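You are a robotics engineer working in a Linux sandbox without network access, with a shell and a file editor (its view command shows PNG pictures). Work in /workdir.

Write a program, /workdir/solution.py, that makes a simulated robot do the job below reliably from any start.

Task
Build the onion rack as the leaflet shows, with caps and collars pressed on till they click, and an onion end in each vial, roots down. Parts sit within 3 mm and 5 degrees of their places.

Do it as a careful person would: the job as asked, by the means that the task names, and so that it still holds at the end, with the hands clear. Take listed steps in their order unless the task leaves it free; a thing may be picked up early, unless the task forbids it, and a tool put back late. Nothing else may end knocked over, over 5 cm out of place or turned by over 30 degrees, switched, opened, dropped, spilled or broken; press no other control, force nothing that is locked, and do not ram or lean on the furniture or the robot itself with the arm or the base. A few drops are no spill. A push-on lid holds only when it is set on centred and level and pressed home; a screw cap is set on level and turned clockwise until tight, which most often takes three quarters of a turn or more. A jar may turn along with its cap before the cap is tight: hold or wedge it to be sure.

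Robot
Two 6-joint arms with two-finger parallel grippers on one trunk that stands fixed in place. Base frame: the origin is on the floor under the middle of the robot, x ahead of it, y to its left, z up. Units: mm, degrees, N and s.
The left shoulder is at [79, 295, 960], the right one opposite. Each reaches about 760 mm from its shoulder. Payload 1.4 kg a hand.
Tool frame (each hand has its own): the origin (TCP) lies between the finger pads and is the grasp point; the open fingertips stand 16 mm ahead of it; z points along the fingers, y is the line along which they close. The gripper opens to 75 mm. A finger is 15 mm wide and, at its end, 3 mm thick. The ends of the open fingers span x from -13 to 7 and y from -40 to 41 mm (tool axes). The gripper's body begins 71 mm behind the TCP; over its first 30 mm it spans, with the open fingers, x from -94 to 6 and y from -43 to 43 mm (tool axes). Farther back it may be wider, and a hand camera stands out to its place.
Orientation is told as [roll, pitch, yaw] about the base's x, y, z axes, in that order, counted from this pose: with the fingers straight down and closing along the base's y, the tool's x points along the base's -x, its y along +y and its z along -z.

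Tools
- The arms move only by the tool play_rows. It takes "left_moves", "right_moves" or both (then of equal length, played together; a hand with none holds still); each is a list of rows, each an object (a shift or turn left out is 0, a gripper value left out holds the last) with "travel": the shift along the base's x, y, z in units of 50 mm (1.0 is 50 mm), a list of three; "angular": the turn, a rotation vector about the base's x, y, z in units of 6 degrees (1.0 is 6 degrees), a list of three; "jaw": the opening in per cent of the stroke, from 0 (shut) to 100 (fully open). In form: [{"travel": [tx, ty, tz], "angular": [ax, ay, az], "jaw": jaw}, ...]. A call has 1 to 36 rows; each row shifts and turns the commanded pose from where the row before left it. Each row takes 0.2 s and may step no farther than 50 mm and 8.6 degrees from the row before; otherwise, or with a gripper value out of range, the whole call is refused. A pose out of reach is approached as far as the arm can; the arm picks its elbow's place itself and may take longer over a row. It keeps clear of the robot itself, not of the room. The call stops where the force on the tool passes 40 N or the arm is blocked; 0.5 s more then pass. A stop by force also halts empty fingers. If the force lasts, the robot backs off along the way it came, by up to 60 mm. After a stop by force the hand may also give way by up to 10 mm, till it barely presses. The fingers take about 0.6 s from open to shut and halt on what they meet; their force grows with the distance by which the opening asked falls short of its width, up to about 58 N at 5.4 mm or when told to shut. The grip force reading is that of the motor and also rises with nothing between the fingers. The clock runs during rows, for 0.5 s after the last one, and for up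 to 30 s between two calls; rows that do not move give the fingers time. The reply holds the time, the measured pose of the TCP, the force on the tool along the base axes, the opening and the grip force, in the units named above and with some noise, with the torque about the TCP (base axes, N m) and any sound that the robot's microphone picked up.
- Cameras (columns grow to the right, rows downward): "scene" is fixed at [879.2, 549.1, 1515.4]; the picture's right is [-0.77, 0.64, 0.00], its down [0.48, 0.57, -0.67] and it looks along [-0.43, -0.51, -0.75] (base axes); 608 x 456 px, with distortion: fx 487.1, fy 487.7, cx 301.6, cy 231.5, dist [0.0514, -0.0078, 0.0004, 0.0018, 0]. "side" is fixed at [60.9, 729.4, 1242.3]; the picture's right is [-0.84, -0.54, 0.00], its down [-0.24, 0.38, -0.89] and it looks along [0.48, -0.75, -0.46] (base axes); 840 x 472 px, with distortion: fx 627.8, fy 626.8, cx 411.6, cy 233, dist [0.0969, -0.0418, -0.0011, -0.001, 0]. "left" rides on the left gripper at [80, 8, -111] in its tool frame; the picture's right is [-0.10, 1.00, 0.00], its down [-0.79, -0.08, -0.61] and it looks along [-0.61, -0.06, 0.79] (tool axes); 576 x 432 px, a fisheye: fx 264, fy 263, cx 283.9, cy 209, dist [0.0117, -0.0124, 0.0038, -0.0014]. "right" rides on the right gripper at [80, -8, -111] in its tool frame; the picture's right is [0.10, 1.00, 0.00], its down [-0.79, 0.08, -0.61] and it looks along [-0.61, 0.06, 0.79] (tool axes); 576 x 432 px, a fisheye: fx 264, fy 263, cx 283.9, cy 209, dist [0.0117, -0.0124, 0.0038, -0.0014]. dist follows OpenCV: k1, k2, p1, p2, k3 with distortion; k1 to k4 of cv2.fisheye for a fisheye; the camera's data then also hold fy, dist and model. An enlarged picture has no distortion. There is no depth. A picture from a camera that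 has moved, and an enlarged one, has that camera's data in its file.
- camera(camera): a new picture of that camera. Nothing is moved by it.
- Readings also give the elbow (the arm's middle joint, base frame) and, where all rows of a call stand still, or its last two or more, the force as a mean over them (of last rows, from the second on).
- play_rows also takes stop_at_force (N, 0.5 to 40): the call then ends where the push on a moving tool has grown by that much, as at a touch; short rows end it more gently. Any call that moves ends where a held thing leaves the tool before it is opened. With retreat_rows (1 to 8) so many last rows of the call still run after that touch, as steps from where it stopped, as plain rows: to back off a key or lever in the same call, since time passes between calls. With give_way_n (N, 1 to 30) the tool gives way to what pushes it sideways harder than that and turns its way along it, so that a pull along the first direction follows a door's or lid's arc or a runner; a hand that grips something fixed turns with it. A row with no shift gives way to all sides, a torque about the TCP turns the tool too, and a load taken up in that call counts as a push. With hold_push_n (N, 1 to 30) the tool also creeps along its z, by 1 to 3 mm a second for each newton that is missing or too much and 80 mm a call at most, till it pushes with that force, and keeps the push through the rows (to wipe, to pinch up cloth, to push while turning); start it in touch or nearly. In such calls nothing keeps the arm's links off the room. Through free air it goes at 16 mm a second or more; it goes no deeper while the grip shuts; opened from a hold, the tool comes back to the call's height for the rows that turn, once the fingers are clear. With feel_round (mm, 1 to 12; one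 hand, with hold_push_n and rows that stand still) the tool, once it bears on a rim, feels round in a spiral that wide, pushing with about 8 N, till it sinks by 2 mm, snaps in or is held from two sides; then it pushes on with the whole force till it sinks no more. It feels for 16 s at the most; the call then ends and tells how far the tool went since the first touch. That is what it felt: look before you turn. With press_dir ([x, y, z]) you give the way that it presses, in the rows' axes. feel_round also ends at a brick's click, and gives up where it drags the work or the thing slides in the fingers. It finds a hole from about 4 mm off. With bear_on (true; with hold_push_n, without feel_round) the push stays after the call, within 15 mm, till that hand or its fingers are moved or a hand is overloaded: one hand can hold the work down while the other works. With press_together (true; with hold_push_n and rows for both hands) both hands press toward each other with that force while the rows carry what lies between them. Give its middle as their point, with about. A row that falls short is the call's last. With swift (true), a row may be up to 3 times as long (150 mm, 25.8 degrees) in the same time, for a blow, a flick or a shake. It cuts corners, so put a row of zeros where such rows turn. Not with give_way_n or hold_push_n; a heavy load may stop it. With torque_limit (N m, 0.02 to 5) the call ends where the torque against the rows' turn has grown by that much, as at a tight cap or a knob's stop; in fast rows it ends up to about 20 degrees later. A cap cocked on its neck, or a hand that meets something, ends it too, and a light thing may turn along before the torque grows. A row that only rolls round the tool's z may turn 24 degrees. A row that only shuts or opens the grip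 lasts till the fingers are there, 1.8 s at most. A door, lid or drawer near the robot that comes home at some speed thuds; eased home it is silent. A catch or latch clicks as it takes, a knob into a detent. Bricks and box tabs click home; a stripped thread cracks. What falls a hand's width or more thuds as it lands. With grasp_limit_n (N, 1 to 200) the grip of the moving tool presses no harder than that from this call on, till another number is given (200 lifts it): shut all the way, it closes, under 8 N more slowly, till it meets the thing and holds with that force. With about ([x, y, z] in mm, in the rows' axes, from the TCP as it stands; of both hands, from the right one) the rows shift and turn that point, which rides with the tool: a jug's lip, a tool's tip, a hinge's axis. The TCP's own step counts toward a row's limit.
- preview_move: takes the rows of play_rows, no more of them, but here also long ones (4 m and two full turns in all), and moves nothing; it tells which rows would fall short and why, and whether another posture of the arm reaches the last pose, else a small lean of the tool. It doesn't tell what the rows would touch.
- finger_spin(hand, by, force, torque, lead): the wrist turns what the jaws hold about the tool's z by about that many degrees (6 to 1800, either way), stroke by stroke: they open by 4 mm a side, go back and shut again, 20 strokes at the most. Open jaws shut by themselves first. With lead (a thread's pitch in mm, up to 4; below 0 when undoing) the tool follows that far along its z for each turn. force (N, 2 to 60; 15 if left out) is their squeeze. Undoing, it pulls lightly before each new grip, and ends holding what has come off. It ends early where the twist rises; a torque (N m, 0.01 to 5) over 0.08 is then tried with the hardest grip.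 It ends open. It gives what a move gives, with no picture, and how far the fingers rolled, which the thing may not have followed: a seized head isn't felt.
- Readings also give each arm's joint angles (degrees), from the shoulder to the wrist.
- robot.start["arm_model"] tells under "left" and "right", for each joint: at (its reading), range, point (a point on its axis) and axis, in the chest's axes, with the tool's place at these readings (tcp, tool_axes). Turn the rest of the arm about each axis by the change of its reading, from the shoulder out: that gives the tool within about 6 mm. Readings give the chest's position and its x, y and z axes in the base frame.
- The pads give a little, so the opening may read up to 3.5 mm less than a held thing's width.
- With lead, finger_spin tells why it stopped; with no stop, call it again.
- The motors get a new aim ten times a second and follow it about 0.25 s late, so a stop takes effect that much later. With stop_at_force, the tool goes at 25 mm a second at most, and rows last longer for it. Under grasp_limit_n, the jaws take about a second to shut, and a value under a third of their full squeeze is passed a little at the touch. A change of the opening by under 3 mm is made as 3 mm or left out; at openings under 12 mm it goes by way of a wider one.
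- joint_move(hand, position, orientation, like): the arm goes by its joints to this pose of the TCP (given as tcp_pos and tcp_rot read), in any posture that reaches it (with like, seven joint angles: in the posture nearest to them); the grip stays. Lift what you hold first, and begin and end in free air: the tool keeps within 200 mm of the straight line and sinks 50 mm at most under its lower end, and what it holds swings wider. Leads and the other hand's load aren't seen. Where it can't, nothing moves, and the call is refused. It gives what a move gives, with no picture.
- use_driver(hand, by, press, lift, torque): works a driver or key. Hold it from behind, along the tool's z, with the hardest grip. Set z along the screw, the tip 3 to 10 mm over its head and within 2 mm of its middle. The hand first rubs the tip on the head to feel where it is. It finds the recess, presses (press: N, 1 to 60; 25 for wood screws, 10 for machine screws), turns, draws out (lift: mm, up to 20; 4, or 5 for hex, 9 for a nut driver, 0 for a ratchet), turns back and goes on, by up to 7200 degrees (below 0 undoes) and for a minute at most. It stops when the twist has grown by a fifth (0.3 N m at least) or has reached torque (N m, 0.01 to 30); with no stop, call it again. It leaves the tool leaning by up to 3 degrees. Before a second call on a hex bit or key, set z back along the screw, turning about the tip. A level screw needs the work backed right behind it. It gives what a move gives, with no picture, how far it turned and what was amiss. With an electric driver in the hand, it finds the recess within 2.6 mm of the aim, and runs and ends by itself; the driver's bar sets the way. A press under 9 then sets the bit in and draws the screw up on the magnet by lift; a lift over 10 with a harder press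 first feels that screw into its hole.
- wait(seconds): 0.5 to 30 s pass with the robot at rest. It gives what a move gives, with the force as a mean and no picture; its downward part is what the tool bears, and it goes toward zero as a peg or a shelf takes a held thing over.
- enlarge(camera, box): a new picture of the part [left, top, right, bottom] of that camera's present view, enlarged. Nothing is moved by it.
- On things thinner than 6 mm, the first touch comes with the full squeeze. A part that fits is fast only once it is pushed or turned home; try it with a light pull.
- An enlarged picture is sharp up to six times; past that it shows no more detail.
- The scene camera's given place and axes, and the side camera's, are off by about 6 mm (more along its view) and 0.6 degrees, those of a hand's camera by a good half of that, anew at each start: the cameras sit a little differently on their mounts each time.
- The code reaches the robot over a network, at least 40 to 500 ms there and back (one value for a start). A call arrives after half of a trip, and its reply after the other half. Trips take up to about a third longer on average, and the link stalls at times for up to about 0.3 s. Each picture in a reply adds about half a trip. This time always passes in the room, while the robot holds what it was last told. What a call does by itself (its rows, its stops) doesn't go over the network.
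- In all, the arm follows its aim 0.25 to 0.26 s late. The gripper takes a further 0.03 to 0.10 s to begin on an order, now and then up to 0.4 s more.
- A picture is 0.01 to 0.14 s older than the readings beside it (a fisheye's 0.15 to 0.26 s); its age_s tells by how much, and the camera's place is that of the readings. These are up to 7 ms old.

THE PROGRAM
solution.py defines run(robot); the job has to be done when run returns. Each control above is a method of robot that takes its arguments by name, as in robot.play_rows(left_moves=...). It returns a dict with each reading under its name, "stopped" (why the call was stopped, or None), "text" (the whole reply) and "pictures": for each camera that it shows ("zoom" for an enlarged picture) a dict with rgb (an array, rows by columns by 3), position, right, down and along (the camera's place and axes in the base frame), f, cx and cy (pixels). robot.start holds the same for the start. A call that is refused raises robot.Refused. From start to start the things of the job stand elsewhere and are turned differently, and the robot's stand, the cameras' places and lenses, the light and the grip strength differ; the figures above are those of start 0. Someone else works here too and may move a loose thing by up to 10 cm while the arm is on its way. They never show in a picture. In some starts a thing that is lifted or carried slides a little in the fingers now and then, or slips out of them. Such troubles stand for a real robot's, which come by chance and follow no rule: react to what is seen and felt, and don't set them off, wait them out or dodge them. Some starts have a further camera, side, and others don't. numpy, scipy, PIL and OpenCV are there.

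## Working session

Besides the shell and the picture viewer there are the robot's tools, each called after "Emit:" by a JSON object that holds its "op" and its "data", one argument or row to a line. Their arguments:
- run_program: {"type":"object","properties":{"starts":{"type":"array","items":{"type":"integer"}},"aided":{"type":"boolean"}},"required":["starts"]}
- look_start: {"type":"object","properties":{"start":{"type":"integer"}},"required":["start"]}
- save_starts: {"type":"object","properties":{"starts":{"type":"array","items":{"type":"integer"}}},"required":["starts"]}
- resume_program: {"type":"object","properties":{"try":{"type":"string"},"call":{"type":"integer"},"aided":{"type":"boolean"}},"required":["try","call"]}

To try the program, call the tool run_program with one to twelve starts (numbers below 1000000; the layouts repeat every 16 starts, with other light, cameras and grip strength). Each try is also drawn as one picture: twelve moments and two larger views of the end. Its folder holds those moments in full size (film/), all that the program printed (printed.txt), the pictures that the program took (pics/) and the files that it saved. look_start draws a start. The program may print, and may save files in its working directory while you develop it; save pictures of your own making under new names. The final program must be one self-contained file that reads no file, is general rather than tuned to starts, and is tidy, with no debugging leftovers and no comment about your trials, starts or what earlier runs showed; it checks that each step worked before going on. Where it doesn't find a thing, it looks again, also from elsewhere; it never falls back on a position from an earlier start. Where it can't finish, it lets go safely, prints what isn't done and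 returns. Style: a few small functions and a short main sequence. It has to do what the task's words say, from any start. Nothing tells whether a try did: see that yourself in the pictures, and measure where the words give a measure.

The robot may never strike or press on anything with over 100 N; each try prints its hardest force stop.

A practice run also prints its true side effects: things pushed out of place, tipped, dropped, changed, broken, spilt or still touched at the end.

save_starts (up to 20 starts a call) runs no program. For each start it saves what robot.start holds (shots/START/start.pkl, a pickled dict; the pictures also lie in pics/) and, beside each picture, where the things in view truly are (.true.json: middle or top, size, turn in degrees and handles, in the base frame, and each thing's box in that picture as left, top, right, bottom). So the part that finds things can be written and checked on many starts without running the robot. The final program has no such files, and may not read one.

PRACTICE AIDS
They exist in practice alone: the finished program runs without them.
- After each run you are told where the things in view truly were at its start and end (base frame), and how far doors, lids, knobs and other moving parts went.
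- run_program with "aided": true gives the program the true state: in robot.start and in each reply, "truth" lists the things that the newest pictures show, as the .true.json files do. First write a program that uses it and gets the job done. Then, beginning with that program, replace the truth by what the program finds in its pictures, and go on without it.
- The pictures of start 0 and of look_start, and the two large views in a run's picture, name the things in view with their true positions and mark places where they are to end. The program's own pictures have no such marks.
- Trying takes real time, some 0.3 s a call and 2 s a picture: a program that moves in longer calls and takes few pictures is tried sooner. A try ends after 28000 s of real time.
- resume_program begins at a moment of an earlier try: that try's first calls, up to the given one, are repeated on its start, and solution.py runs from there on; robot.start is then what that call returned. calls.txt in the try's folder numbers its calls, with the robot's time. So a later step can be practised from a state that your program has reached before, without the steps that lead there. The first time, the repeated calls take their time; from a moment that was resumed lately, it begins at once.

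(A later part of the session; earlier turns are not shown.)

Emit:
{"op": "run_program", "data": {
  "starts": [380,381,382,383,384,385,386,387,388,389,390,391],
  "aided": false
}}

```text
start 380: the program ran to its end; ended at 1000 s after 497 calls; force stops 0; side effects: none; picture: runs/049_start380/film.png
truly, at the start (base frame, mm): slate base middle [506.0, -56.0, 754.0], turned -88.0 degrees; square post middle [418.0, -6.0, 780.0], turned 107.0 degrees; square post middle [502.0, 235.0, 780.0], turned -7.0 degrees; vial rail middle [622.0, -103.0, 758.0], turned -87.0 degrees; growing vial middle [350.0, 284.0, 784.0], turned -72.0 degrees; green onion end middle [455.0, -295.0, 759.0], turned -69.0 degrees; growing vial middle [387.0, 176.0, 784.0], turned -87.0 degrees; green onion end middle [469.0, -332.0, 759.0], turned -69.0 degrees; growing vial middle [472.0, 294.0, 784.0], turned -67.0 degrees; green onion end middle [484.0, -369.0, 759.0], turned -69.0 degrees; growing vial middle [495.0, 167.0, 784.0], turned 152.0 degrees; green onion end middle [498.0, -407.0, 759.0], turned -69.0 degrees; post cap middle [558.0, 135.0, 749.0], turned 157.0 degrees; post cap middle [634.0, 119.0, 749.0], turned -161.0 degrees; vial collar middle [346.0, -30.0, 749.0], turned -88.0 degrees; vial collar middle [654.0, -373.0, 749.0], turned 135.0 degrees
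truly, at the end (base frame, mm): slate base middle [506.0, -56.0, 754.0], turned -88.0 degrees; square post middle [511.0, -188.0, 794.0], turned 92.0 degrees; square post middle [501.0, 76.0, 794.0], turned 2.0 degrees; vial rail middle [505.0, -56.0, 818.0], turned -88.0 degrees; growing vial middle [509.0, -139.0, 798.0], turned -109.0 degrees; green onion end middle [505.0, -29.0, 826.0], turned -74.0 degrees; growing vial middle [507.0, -85.0, 798.0], turned -119.0 degrees; green onion end middle [502.0, 28.0, 826.0], turned -62.0 degrees; growing vial middle [505.0, -28.0, 798.0], turned -106.0 degrees; green onion end middle [506.0, -85.0, 826.0], turned -44.0 degrees; growing vial middle [502.0, 28.0, 798.0], turned 138.0 degrees; green onion end middle [511.0, -139.0, 826.0], turned -58.0 degrees; post cap middle [501.0, 76.0, 833.0], turned 118.0 degrees; post cap middle [511.0, -188.0, 833.0], turned -170.0 degrees; vial collar middle [502.0, 28.0, 845.0], turned -63.0 degrees; vial collar middle [505.0, -28.0, 845.0], turned 174.0 degrees
The rack is built.

start 381: the program ran to its end; ended at 1436 s after 649 calls; force stops 0; side effects: none; picture: runs/049_start381/film.png
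truly, at the start (base frame, mm): slate base middle [513.0, -101.0, 754.0], turned 78.0 degrees; square post middle [570.0, 195.0, 780.0], turned -35.0 degrees; square post middle [674.0, 234.0, 780.0], turned 151.0 degrees; vial rail middle [671.0, -71.0, 758.0], turned -90.0 degrees; growing vial middle [395.0, 319.0, 784.0], turned -87.0 degrees; green onion end middle [552.0, -335.0, 759.0], turned -96.0 degrees; growing vial middle [497.0, 116.0, 784.0], turned -60.0 degrees; green onion end middle [548.0, -375.0, 759.0], turned -96.0 degrees; growing vial middle [481.0, 268.0, 784.0], turned -176.0 degrees; green onion end middle [544.0, -414.0, 759.0], turned -96.0 degrees; growing vial middle [500.0, 208.0, 784.0], turned 67.0 degrees; green onion end middle [539.0, -454.0, 759.0], turned -96.0 degrees; post cap middle [650.0, 168.0, 749.0], turned -51.0 degrees; post cap middle [634.0, 115.0, 749.0], turned 92.0 degrees; vial collar middle [426.0, -461.0, 749.0], turned -14.0 degrees; vial collar middle [392.0, -235.0, 749.0], turned 102.0 degrees
truly, at the end (base frame, mm): slate base middle [513.0, -101.0, 754.0], turned 78.0 degrees; square post middle [541.0, 28.0, 794.0], turned -12.0 degrees; square post middle [486.0, -230.0, 794.0], turned 168.0 degrees; vial rail middle [514.0, -100.0, 818.0], turned -102.0 degrees; growing vial middle [495.0, -183.0, 798.0], turned -93.0 degrees; green onion end middle [520.0, -74.0, 826.0], turned -126.0 degrees; growing vial middle [531.0, -18.0, 798.0], turned -72.0 degrees; green onion end middle [507.0, -127.0, 826.0], turned -144.0 degrees; growing vial middle [508.0, -128.0, 798.0], turned 140.0 degrees; green onion end middle [494.0, -181.0, 826.0], turned -159.0 degrees; growing vial middle [520.0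, -73.0, 798.0], turned 45.0 degrees; green onion end middle [530.0, -19.0, 826.0], turned -99.0 degrees; post cap middle [541.0, 28.0, 833.0], turned -44.0 degrees; post cap middle [486.0, -230.0, 833.0], turned 77.0 degrees; vial collar middle [495.0, -183.0, 845.0], turned 22.0 degrees; vial collar middle [531.0, -18.0, 845.0], turned 124.0 degrees
Looking again: the cap is not where it was seen.
Looking again: the collar does not go into its place.
The rack is built.

start 382: the program ran to its end; ended at 1027 s after 504 calls; force stops 0; side effects: none; picture: runs/049_start382/film.png
truly, at the start (base frame, mm): slate base middle [462.0, -95.0, 754.0], turned 95.0 degrees; square post middle [527.0, 219.0, 780.0], turned -2.0 degrees; square post middle [368.0, 40.0, 780.0], turned 171.0 degrees; vial rail middle [638.0, -103.0, 758.0], turned -89.0 degrees; growing vial middle [356.0, 309.0, 784.0], turned 100.0 degrees; green onion end middle [524.0, -336.0, 759.0], turned -124.0 degrees; growing vial middle [335.0, 125.0, 784.0], turned -64.0 degrees; green onion end middle [502.0, -370.0, 759.0], turned -124.0 degrees; growing vial middle [385.0, 247.0, 784.0], turned -82.0 degrees; green onion end middle [479.0, -403.0, 759.0], turned -124.0 degrees; growing vial middle [497.0, 124.0, 784.0], turned -168.0 degrees; green onion end middle [457.0, -436.0, 759.0], turned -124.0 degrees; post cap middle [544.0, 115.0, 749.0], turned 90.0 degrees; post cap middle [635.0, 148.0, 749.0], turned 133.0 degrees; vial collar middle [349.0, -241.0, 749.0], turned 19.0 degrees; vial collar middle [325.0, -486.0, 749.0], turned 158.0 degrees
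truly, at the end (base frame, mm): slate base middle [462.0, -95.0, 754.0], turned 95.0 degrees; square post middle [450.0, 36.0, 794.0], turned 5.0 degrees; square post middle [475.0, -227.0, 794.0], turned 95.0 degrees; vial rail middle [462.0, -96.0, 818.0], turned -85.0 degrees; growing vial middle [470.0, -179.0, 798.0], turned 31.0 degrees; green onion end middle [472.0, -179.0, 826.0], turned -48.0 degrees; growing vial middle [464.0, -123.0, 798.0], turned -100.0 degrees; green onion end middle [464.0, -123.0, 826.0], turned -139.0 degrees; growing vial middle [460.0, -67.0, 798.0], turned -121.0 degrees; green onion end middle [460.0, -67.0, 826.0], turned -115.0 degrees; growing vial middle [455.0, -12.0, 798.0], turned 164.0 degrees; green onion end middle [455.0, -10.0, 826.0], turned -105.0 degrees; post cap middle [475.0, -227.0, 833.0], turned 5.0 degrees; post cap middle [450.0, 36.0, 833.0], turned 118.0 degrees; vial collar middle [464.0, -123.0, 845.0], turned 45.0 degrees; vial collar middle [470.0, -179.0, 845.0], turned -161.0 degrees
The rack is built.

start 383: the program ran to its end; ended at 1098 s after 558 calls; force stops 0; side effects: none; picture: runs/049_start383/film.png
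truly, at the start (base frame, mm): slate base middle [449.0, -111.0, 754.0], turned 77.0 degrees; square post middle [351.0, 92.0, 780.0], turned 55.0 degrees; square post middle [615.0, 199.0, 780.0], turned 76.0 degrees; vial rail middle [625.0, -96.0, 758.0], turned -92.0 degrees; growing vial middle [360.0, 248.0, 784.0], turned 162.0 degrees; green onion end middle [540.0, -391.0, 759.0], turned -79.0 degrees; growing vial middle [394.0, 183.0, 784.0], turned -104.0 degrees; green onion end middle [548.0, -430.0, 759.0], turned -79.0 degrees; growing vial middle [517.0, 233.0, 784.0], turned -60.0 degrees; green onion end middle [556.0, -470.0, 759.0], turned -79.0 degrees; growing vial middle [464.0, 146.0, 784.0], turned -70.0 degrees; green onion end middle [565.0, -509.0, 759.0], turned -79.0 degrees; post cap middle [630.0, 108.0, 749.0], turned 34.0 degrees; post cap middle [560.0, 70.0, 749.0], turned 113.0 degrees; vial collar middle [419.0, -535.0, 749.0], turned 55.0 degrees; vial collar middle [364.0, -369.0, 749.0], turned -68.0 degrees
truly, at the end (base frame, mm): slate base middle [449.0, -111.0, 754.0], turned 77.0 degrees; square post middle [419.0, -240.0, 794.0], turned -13.0 degrees; square post middle [478.0, 18.0, 794.0], turned 76.0 degrees; vial rail middle [449.0, -112.0, 818.0], turned -103.0 degrees; growing vial middle [430.0, -193.0, 798.0], turned 144.0 degrees; green onion end middle [466.0, -30.0, 826.0], turned -107.0 degrees; growing vial middle [442.0, -139.0, 798.0], turned -141.0 degrees; green onion end middle [454.0, -83.0, 826.0], turned -99.0 degrees; growing vial middle [455.0, -84.0, 798.0], turned -91.0 degrees; green onion end middle [443.0, -139.0, 826.0], turned -96.0 degrees; growing vial middle [468.0, -29.0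, 798.0], turned -96.0 degrees; green onion end middle [429.0, -193.0, 826.0], turned -162.0 degrees; post cap middle [419.0, -240.0, 833.0], turned 11.0 degrees; post cap middle [478.0, 18.0, 833.0], turned 89.0 degrees; vial collar middle [442.0, -139.0, 845.0], turned 111.0 degrees; vial collar middle [430.0, -193.0, 845.0], turned -31.0 degrees
The rack is built.

start 384: the program ran to its end; ended at 1521 s after 633 calls; force stops 0; side effects: none; picture: runs/049_start384/film.png
truly, at the start (base frame, mm): slate base middle [530.0, -42.0, 754.0], turned -85.0 degrees; square post middle [412.0, 254.0, 780.0], turned -178.0 degrees; square post middle [413.0, -72.0, 780.0], turned -63.0 degrees; vial rail middle [686.0, 41.0, 758.0], turned -96.0 degrees; growing vial middle [402.0, 308.0, 784.0], turned -152.0 degrees; green onion end middle [566.0, -310.0, 759.0], turned -66.0 degrees; growing vial middle [415.0, 102.0, 784.0], turned -112.0 degrees; green onion end middle [583.0, -347.0, 759.0], turned -66.0 degrees; growing vial middle [594.0, 347.0, 784.0], turned -93.0 degrees; green onion end middle [600.0, -383.0, 759.0], turned -66.0 degrees; growing vial middle [523.0, 196.0, 784.0], turned 36.0 degrees; green onion end middle [616.0, -420.0, 759.0], turned -66.0 degrees; post cap middle [508.0, 300.0, 749.0], turned -124.0 degrees; post cap middle [772.0, 239.0, 749.0], turned -21.0 degrees; vial collar middle [419.0, -3.0, 749.0], turned -123.0 degrees; vial collar middle [429.0, -215.0, 749.0], turned -176.0 degrees
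truly, at the end (base frame, mm): slate base middle [530.0, -42.0, 754.0], turned -85.0 degrees; square post middle [519.0, 89.0, 794.0], turned -175.0 degrees; square post middle [542.0, -174.0, 794.0], turned -85.0 degrees; vial rail middle [530.0, -43.0, 818.0], turned -85.0 degrees; growing vial middle [537.0, -126.0, 798.0], turned 114.0 degrees; green onion end middle [522.0, 40.0, 826.0], turned -71.0 degrees; growing vial middle [533.0, -70.0, 798.0], turned -134.0 degrees; green onion end middle [527.0, -17.0, 827.0], turned -80.0 degrees; growing vial middle [528.0, -15.0, 798.0], turned -144.0 degrees; green onion end middle [532.0, -70.0, 826.0], turned -98.0 degrees; growing vial middle [523.0, 41.0, 798.0], turned 8.0 degrees; green onion end middle [537.0, -128.0, 826.0], turned -99.0 degrees; post cap middle [519.0, 89.0, 833.0], turned -168.0 degrees; post cap middle [542.0, -174.0, 833.0], turned -57.0 degrees; vial collar middle [523.0, 41.0, 845.0], turned -108.0 degrees; vial collar middle [533.0, -70.0, 845.0], turned -128.0 degrees
Looking again: the rail cannot be put in as it now sits in the hand.
Looking again: the collar is not where it was seen.
The rack is built.

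start 385: the program ran to its end; ended at 955 s after 483 calls; force stops 0; side effects: none; picture: runs/049_start385/film.png
truly, at the start (base frame, mm): slate base middle [424.0, -92.0, 754.0], turned -92.0 degrees; square post middle [339.0, 47.0, 780.0], turned 41.0 degrees; square post middle [731.0, 237.0, 780.0], turned -31.0 degrees; vial rail middle [573.0, -65.0, 758.0], turned -83.0 degrees; growing vial middle [282.0, 286.0, 784.0], turned 29.0 degrees; green onion end middle [451.0, -314.0, 759.0], turned -70.0 degrees; growing vial middle [375.0, 159.0, 784.0], turned -76.0 degrees; green onion end middle [465.0, -352.0, 759.0], turned -70.0 degrees; growing vial middle [310.0, 207.0, 784.0], turned -111.0 degrees; green onion end middle [479.0, -390.0, 759.0], turned -70.0 degrees; growing vial middle [465.0, 192.0, 784.0], turned -117.0 degrees; green onion end middle [492.0, -427.0, 759.0], turned -70.0 degrees; post cap middle [500.0, 96.0, 749.0], turned 82.0 degrees; post cap middle [592.0, 151.0, 749.0], turned -53.0 degrees; vial collar middle [476.0, -536.0, 749.0], turned 23.0 degrees; vial collar middle [603.0, -313.0, 749.0], turned -73.0 degrees
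truly, at the end (base frame, mm): slate base middle [424.0, -92.0, 754.0], turned -92.0 degrees; square post middle [420.0, -225.0, 794.0], turned -2.0 degrees; square post middle [429.0, 39.0, 794.0], turned -2.0 degrees; vial rail middle [425.0, -93.0, 818.0], turned -92.0 degrees; growing vial middle [422.0, -176.0, 798.0], turned 5.0 degrees; green onion end middle [426.0, -8.0, 826.0], turned -94.0 degrees; growing vial middle [426.0, -65.0, 798.0], turned -101.0 degrees; green onion end middle [426.0, -67.0, 826.0], turned -108.0 degrees; growing vial middle [423.0, -121.0, 798.0], turned -144.0 degrees; green onion end middle [421.0, -122.0, 827.0], turned -122.0 degrees; growing vial middle [427.0, -9.0, 798.0], turned -148.0 degrees; green onion end middle [421.0, -177.0, 826.0], turned -4.0 degrees; post cap middle [429.0, 39.0, 833.0], turned 60.0 degrees; post cap middle [420.0, -225.0, 833.0], turned -104.0 degrees; vial collar middle [423.0, -121.0, 845.0], turned 141.0 degrees; vial collar middle [426.0, -65.0, 845.0], turned -36.0 degrees
The rack is built.

start 386: the program ran to its end; ended at 1186 s after 513 calls; force stops 0; side effects: none; picture: runs/049_start386/film.png
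truly, at the start (base frame, mm): slate base middle [457.0, -144.0, 754.0], turned 85.0 degrees; square post middle [415.0, 171.0, 780.0], turned -16.0 degrees; square post middle [657.0, 204.0, 780.0], turned 155.0 degrees; vial rail middle [574.0, -146.0, 758.0], turned -96.0 degrees; growing vial middle [377.0, 249.0, 784.0], turned 163.0 degrees; green onion end middle [553.0, -363.0, 759.0], turned -75.0 degrees; growing vial middle [486.0, 166.0, 784.0], turned -72.0 degrees; green onion end middle [564.0, -402.0, 759.0], turned -75.0 degrees; growing vial middle [525.0, 241.0, 784.0], turned -104.0 degrees; green onion end middle [574.0, -441.0, 759.0], turned -75.0 degrees; growing vial middle [399.0, 74.0, 784.0], turned -79.0 degrees; green onion end middle [584.0, -479.0, 759.0], turned -75.0 degrees; post cap middle [660.0, 130.0, 749.0], turned 124.0 degrees; post cap middle [556.0, 64.0, 749.0], turned -47.0 degrees; vial collar middle [335.0, -198.0, 749.0], turned -135.0 degrees; vial collar middle [307.0, -380.0, 749.0], turned 105.0 degrees
truly, at the end (base frame, mm): slate base middle [457.0, -144.0, 754.0], turned 85.0 degrees; square post middle [469.0, -13.0, 794.0], turned -5.0 degrees; square post middle [444.0, -276.0, 794.0], turned 85.0 degrees; vial rail middle [456.0, -144.0, 818.0], turned -95.0 degrees; growing vial middle [449.0, -228.0, 798.0], turned 134.0 degrees; green onion end middle [465.0, -60.0, 826.0], turned -96.0 degrees; growing vial middle [460.0, -117.0, 798.0], turned -100.0 degrees; green onion end middle [458.0, -116.0, 826.0], turned -96.0 degrees; growing vial middle [465.0, -61.0, 798.0], turned -150.0 degrees; green onion end middle [454.0, -173.0, 826.0], turned -110.0 degrees; growing vial middle [454.0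, -172.0, 798.0], turned -112.0 degrees; green onion end middle [449.0, -227.0, 826.0], turned -148.0 degrees; post cap middle [444.0, -276.0, 833.0], turned 70.0 degrees; post cap middle [469.0, -13.0, 833.0], turned -52.0 degrees; vial collar middle [465.0, -61.0, 845.0], turned -120.0 degrees; vial collar middle [449.0, -228.0, 845.0], turned 122.0 degrees
The rack is built.

start 387: the program ran to its end; ended at 1346 s after 591 calls; force stops 0; side effects: none; picture: runs/049_start387/film.png
truly, at the start (base frame, mm): slate base middle [483.0, -128.0, 754.0], turned -92.0 degrees; square post middle [401.0, -80.0, 780.0], turned 170.0 degrees; square post middle [651.0, 217.0, 780.0], turned 99.0 degrees; vial rail middle [611.0, -86.0, 758.0], turned 94.0 degrees; growing vial middle [351.0, 276.0, 784.0], turned -133.0 degrees; green onion end middle [588.0, -384.0, 759.0], turned -92.0 degrees; growing vial middle [355.0, 55.0, 784.0], turned -64.0 degrees; green onion end middle [587.0, -424.0, 759.0], turned -92.0 degrees; growing vial middle [390.0, 163.0, 784.0], turned 159.0 degrees; green onion end middle [586.0, -464.0, 759.0], turned -92.0 degrees; growing vial middle [452.0, 159.0, 784.0], turned 176.0 degrees; green onion end middle [585.0, -504.0, 759.0], turned -92.0 degrees; post cap middle [523.0, 117.0, 749.0], turned 87.0 degrees; post cap middle [707.0, 155.0, 749.0], turned 95.0 degrees; vial collar middle [473.0, -534.0, 749.0], turned -103.0 degrees; vial collar middle [461.0, -407.0, 749.0], turned -41.0 degrees
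truly, at the end (base frame, mm): slate base middle [483.0, -128.0, 754.0], turned -92.0 degrees; square post middle [479.0, -259.0, 794.0], turned 178.0 degrees; square post middle [488.0, 5.0, 794.0], turned 88.0 degrees; vial rail middle [483.0, -127.0, 818.0], turned 88.0 degrees; growing vial middle [480.0, -211.0, 798.0], turned 171.0 degrees; green onion end middle [482.0, -155.0, 827.0], turned -152.0 degrees; growing vial middle [483.0, -156.0, 798.0], turned -98.0 degrees; green onion end middle [481.0, -212.0, 826.0], turned -123.0 degrees; growing vial middle [485.0, -100.0, 798.0], turned 135.0 degrees; green onion end middle [487.0, -45.0, 826.0], turned -116.0 degrees; growing vial middle [487.0, -44.0, 798.0], turned 155.0 degrees; green onion end middle [485.0, -100.0, 827.0], turned -129.0 degrees; post cap middle [488.0, 5.0, 833.0], turned 96.0 degrees; post cap middle [479.0, -259.0, 833.0], turned 53.0 degrees; vial collar middle [484.0, -100.0, 845.0], turned -43.0 degrees; vial collar middle [480.0, -211.0, 845.0], turned -9.0 degrees
Looking again: the left arm was stopped on its way.
The rack is built.

start 388: the program ran to its end; ended at 1316 s after 593 calls; force stops 0; side effects: none; picture: runs/049_start388/film.png
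truly, at the start (base frame, mm): slate base middle [420.0, -120.0, 754.0], turned -88.0 degrees; square post middle [480.0, 180.0, 780.0], turned -178.0 degrees; square post middle [465.0, 245.0, 780.0], turned 133.0 degrees; vial rail middle [567.0, -195.0, 758.0], turned -80.0 degrees; growing vial middle [281.0, 253.0, 784.0], turned -83.0 degrees; green onion end middle [498.0, -406.0, 759.0], turned -82.0 degrees; growing vial middle [327.0, 195.0, 784.0], turned -31.0 degrees; green onion end middle [503.0, -446.0, 759.0], turned -82.0 degrees; growing vial middle [400.0, 200.0, 784.0], turned -60.0 degrees; green onion end middle [509.0, -485.0, 759.0], turned -82.0 degrees; growing vial middle [531.0, 29.0, 784.0], turned -163.0 degrees; green onion end middle [514.0, -525.0, 759.0], turned -82.0 degrees; post cap middle [501.0, 113.0, 749.0], turned 58.0 degrees; post cap middle [569.0, 177.0, 749.0], turned -16.0 degrees; vial collar middle [305.0, -256.0, 749.0], turned 63.0 degrees; vial collar middle [293.0, -347.0, 749.0], turned 12.0 degrees
truly, at the end (base frame, mm): slate base middle [420.0, -120.0, 754.0], turned -88.0 degrees; square post middle [415.0, 12.0, 794.0], turned 92.0 degrees; square post middle [424.0, -252.0, 794.0], turned 92.0 degrees; vial rail middle [419.0, -120.0, 818.0], turned -88.0 degrees; growing vial middle [422.0, -204.0, 798.0], turned -119.0 degrees; green onion end middle [417.0, -35.0, 826.0], turned -98.0 degrees; growing vial middle [420.0, -147.0, 798.0], turned -67.0 degrees; green onion end middle [418.0, -94.0, 826.0], turned -117.0 degrees; growing vial middle [419.0, -92.0, 798.0], turned -89.0 degrees; green onion end middle [423.0, -204.0, 826.0], turned -123.0 degrees; growing vial middle [417.0, -36.0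, 798.0], turned 177.0 degrees; green onion end middle [420.0, -149.0, 826.0], turned -116.0 degrees; post cap middle [424.0, -252.0, 833.0], turned 43.0 degrees; post cap middle [415.0, 12.0, 833.0], turned -45.0 degrees; vial collar middle [417.0, -36.0, 845.0], turned 88.0 degrees; vial collar middle [420.0, -147.0, 845.0], turned 65.0 degrees
Looking again: the onion does not go into its place.
Looking again: the onion is not where it was seen.
The rack is built.

start 389: the program ran to its end; ended at 1324 s after 611 calls; force stops 0; side effects: none; picture: runs/049_start389/film.png
truly, at the start (base frame, mm): slate base middle [553.0, -55.0, 754.0], turned -96.0 degrees; square post middle [365.0, 12.0, 780.0], turned -158.0 degrees; square post middle [401.0, 169.0, 780.0], turned -149.0 degrees; vial rail middle [669.0, -17.0, 758.0], turned -86.0 degrees; growing vial middle [433.0, 358.0, 784.0], turned -54.0 degrees; green onion end middle [588.0, -259.0, 759.0], turned -90.0 degrees; growing vial middle [457.0, 268.0, 784.0], turned -100.0 degrees; green onion end middle [588.0, -299.0, 759.0], turned -90.0 degrees; growing vial middle [530.0, 283.0, 784.0], turned -86.0 degrees; green onion end middle [588.0, -339.0, 759.0], turned -90.0 degrees; growing vial middle [624.0, 252.0, 784.0], turned 49.0 degrees; green onion end middle [588.0, -379.0, 759.0], turned -90.0 degrees; post cap middle [550.0, 173.0, 749.0], turned -147.0 degrees; post cap middle [616.0, 178.0, 749.0], turned -44.0 degrees; vial collar middle [443.0, -176.0, 749.0], turned -137.0 degrees; vial collar middle [629.0, -486.0, 749.0], turned -112.0 degrees
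truly, at the end (base frame, mm): slate base middle [553.0, -55.0, 754.0], turned -96.0 degrees; square post middle [539.0, -186.0, 794.0], turned 174.0 degrees; square post middle [568.0, 76.0, 794.0], turned -96.0 degrees; vial rail middle [553.0, -55.0, 818.0], turned -96.0 degrees; growing vial middle [545.0, -138.0, 798.0], turned -61.0 degrees; green onion end middle [549.0, -81.0, 827.0], turned -66.0 degrees; growing vial middle [550.0, -83.0, 798.0], turned -133.0 degrees; green onion end middle [560.0, 29.0, 826.0], turned -70.0 degrees; growing vial middle [562.0, 29.0, 798.0], turned -122.0 degrees; green onion end middle [556.0, -28.0, 826.0], turned -82.0 degrees; growing vial middle [557.0, -27.0, 798.0], turned 24.0 degrees; green onion end middle [547.0, -138.0, 826.0], turned -81.0 degrees; post cap middle [568.0, 76.0, 833.0], turned -162.0 degrees; post cap middle [539.0, -186.0, 833.0], turned -79.0 degrees; vial collar middle [550.0, -83.0, 845.0], turned -105.0 degrees; vial collar middle [557.0, -27.0, 845.0], turned -30.0 degrees
Looking again: the collar is not where it was seen.
The rack is built.

start 390: the program ran to its end; ended at 938 s after 473 calls; force stops 0; side effects: none; picture: runs/049_start390/film.png
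truly, at the start (base frame, mm): slate base middle [451.0, -42.0, 754.0], turned -83.0 degrees; square post middle [529.0, 159.0, 780.0], turned 46.0 degrees; square post middle [345.0, 71.0, 780.0], turned -121.0 degrees; vial rail middle [577.0, -88.0, 758.0], turned -96.0 degrees; growing vial middle [278.0, 288.0, 784.0], turned -142.0 degrees; green onion end middle [497.0, -314.0, 759.0], turned -84.0 degrees; growing vial middle [325.0, 212.0, 784.0], turned -78.0 degrees; green onion end middle [502.0, -354.0, 759.0], turned -84.0 degrees; growing vial middle [456.0, 304.0, 784.0], turned -88.0 degrees; green onion end middle [506.0, -394.0, 759.0], turned -84.0 degrees; growing vial middle [303.0, 133.0, 784.0], turned -45.0 degrees; green onion end middle [511.0, -433.0, 759.0], turned -84.0 degrees; post cap middle [453.0, 228.0, 749.0], turned -61.0 degrees; post cap middle [544.0, 226.0, 749.0], turned -143.0 degrees; vial collar middle [402.0, -246.0, 749.0], turned 5.0 degrees; vial collar middle [348.0, -58.0, 749.0], turned 44.0 degrees
truly, at the end (base frame, mm): slate base middle [451.0, -42.0, 754.0], turned -83.0 degrees; square post middle [434.0, 88.0, 794.0], turned 97.0 degrees; square post middle [468.0, -174.0, 794.0], turned -173.0 degrees; vial rail middle [451.0, -43.0, 818.0], turned -83.0 degrees; growing vial middle [462.0, -126.0, 798.0], turned -175.0 degrees; green onion end middle [440.0, 41.0, 826.0], turned -83.0 degrees; growing vial middle [448.0, -15.0, 798.0], turned -94.0 degrees; green onion end middle [449.0, -15.0, 826.0], turned -100.0 degrees; growing vial middle [441.0, 40.0, 798.0], turned -127.0 degrees; green onion end middle [454.0, -71.0, 826.0], turned -113.0 degrees; growing vial middle [455.0, -71.0,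 798.0], turned -75.0 degrees; green onion end middle [461.0, -127.0, 826.0], turned -118.0 degrees; post cap middle [468.0, -174.0, 833.0], turned -93.0 degrees; post cap middle [434.0, 88.0, 833.0], turned -156.0 degrees; vial collar middle [462.0, -126.0, 845.0], turned 44.0 degrees; vial collar middle [441.0, 40.0, 845.0], turned 68.0 degrees
The rack is built.

start 391: the program ran to its end; ended at 1099 s after 536 calls; force stops 0; side effects: none; picture: runs/049_start391/film.png
truly, at the start (base frame, mm): slate base middle [459.0, 18.0, 754.0], turned -100.0 degrees; square post middle [303.0, 427.0, 780.0], turned 153.0 degrees; square post middle [408.0, 215.0, 780.0], turned -46.0 degrees; vial rail middle [589.0, 2.0, 758.0], turned -83.0 degrees; growing vial middle [350.0, 266.0, 784.0], turned -59.0 degrees; green onion end middle [538.0, -208.0, 759.0], turned -90.0 degrees; growing vial middle [427.0, 294.0, 784.0], turned -64.0 degrees; green onion end middle [538.0, -248.0, 759.0], turned -90.0 degrees; growing vial middle [489.0, 414.0, 784.0], turned -113.0 degrees; green onion end middle [538.0, -288.0, 759.0], turned -90.0 degrees; growing vial middle [636.0, 208.0, 784.0], turned 46.0 degrees; green onion end middle [538.0, -328.0, 759.0], turned -90.0 degrees; post cap middle [554.0, 214.0, 749.0], turned 92.0 degrees; post cap middle [705.0, 283.0, 749.0], turned 160.0 degrees; vial collar middle [387.0, -403.0, 749.0], turned -17.0 degrees; vial collar middle [366.0, -263.0, 749.0], turned -101.0 degrees
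truly, at the end (base frame, mm): slate base middle [458.0, 18.0, 754.0], turned -100.0 degrees; square post middle [436.0, -112.0, 794.0], turned 170.0 degrees; square post middle [481.0, 148.0, 794.0], turned -10.0 degrees; vial rail middle [458.0, 18.0, 818.0], turned -100.0 degrees; growing vial middle [463.0, 45.0, 798.0], turned -65.0 degrees; green onion end middle [443.0, -65.0, 826.0], turned -158.0 degrees; growing vial middle [473.0, 101.0, 798.0], turned -104.0 degrees; green onion end middle [454.0, -9.0, 826.0], turned -126.0 degrees; growing vial middle [453.0, -10.0, 798.0], turned -180.0 degrees; green onion end middle [472.0, 102.0, 827.0], turned -95.0 degrees; growing vial middle [444.0, -65.0, 798.0], turned 3.0 degrees; green onion end middle [463.0, 46.0, 826.0], turned -118.0 degrees; post cap middle [481.0, 148.0, 833.0], turned 72.0 degrees; post cap middle [436.0, -112.0, 833.0], turned 111.0 degrees; vial collar middle [444.0, -65.0, 845.0], turned 33.0 degrees; vial collar middle [453.0, -10.0, 845.0], turned -60.0 degrees
Looking again: the fingers do not get down round the onion.
The rack is built.
```

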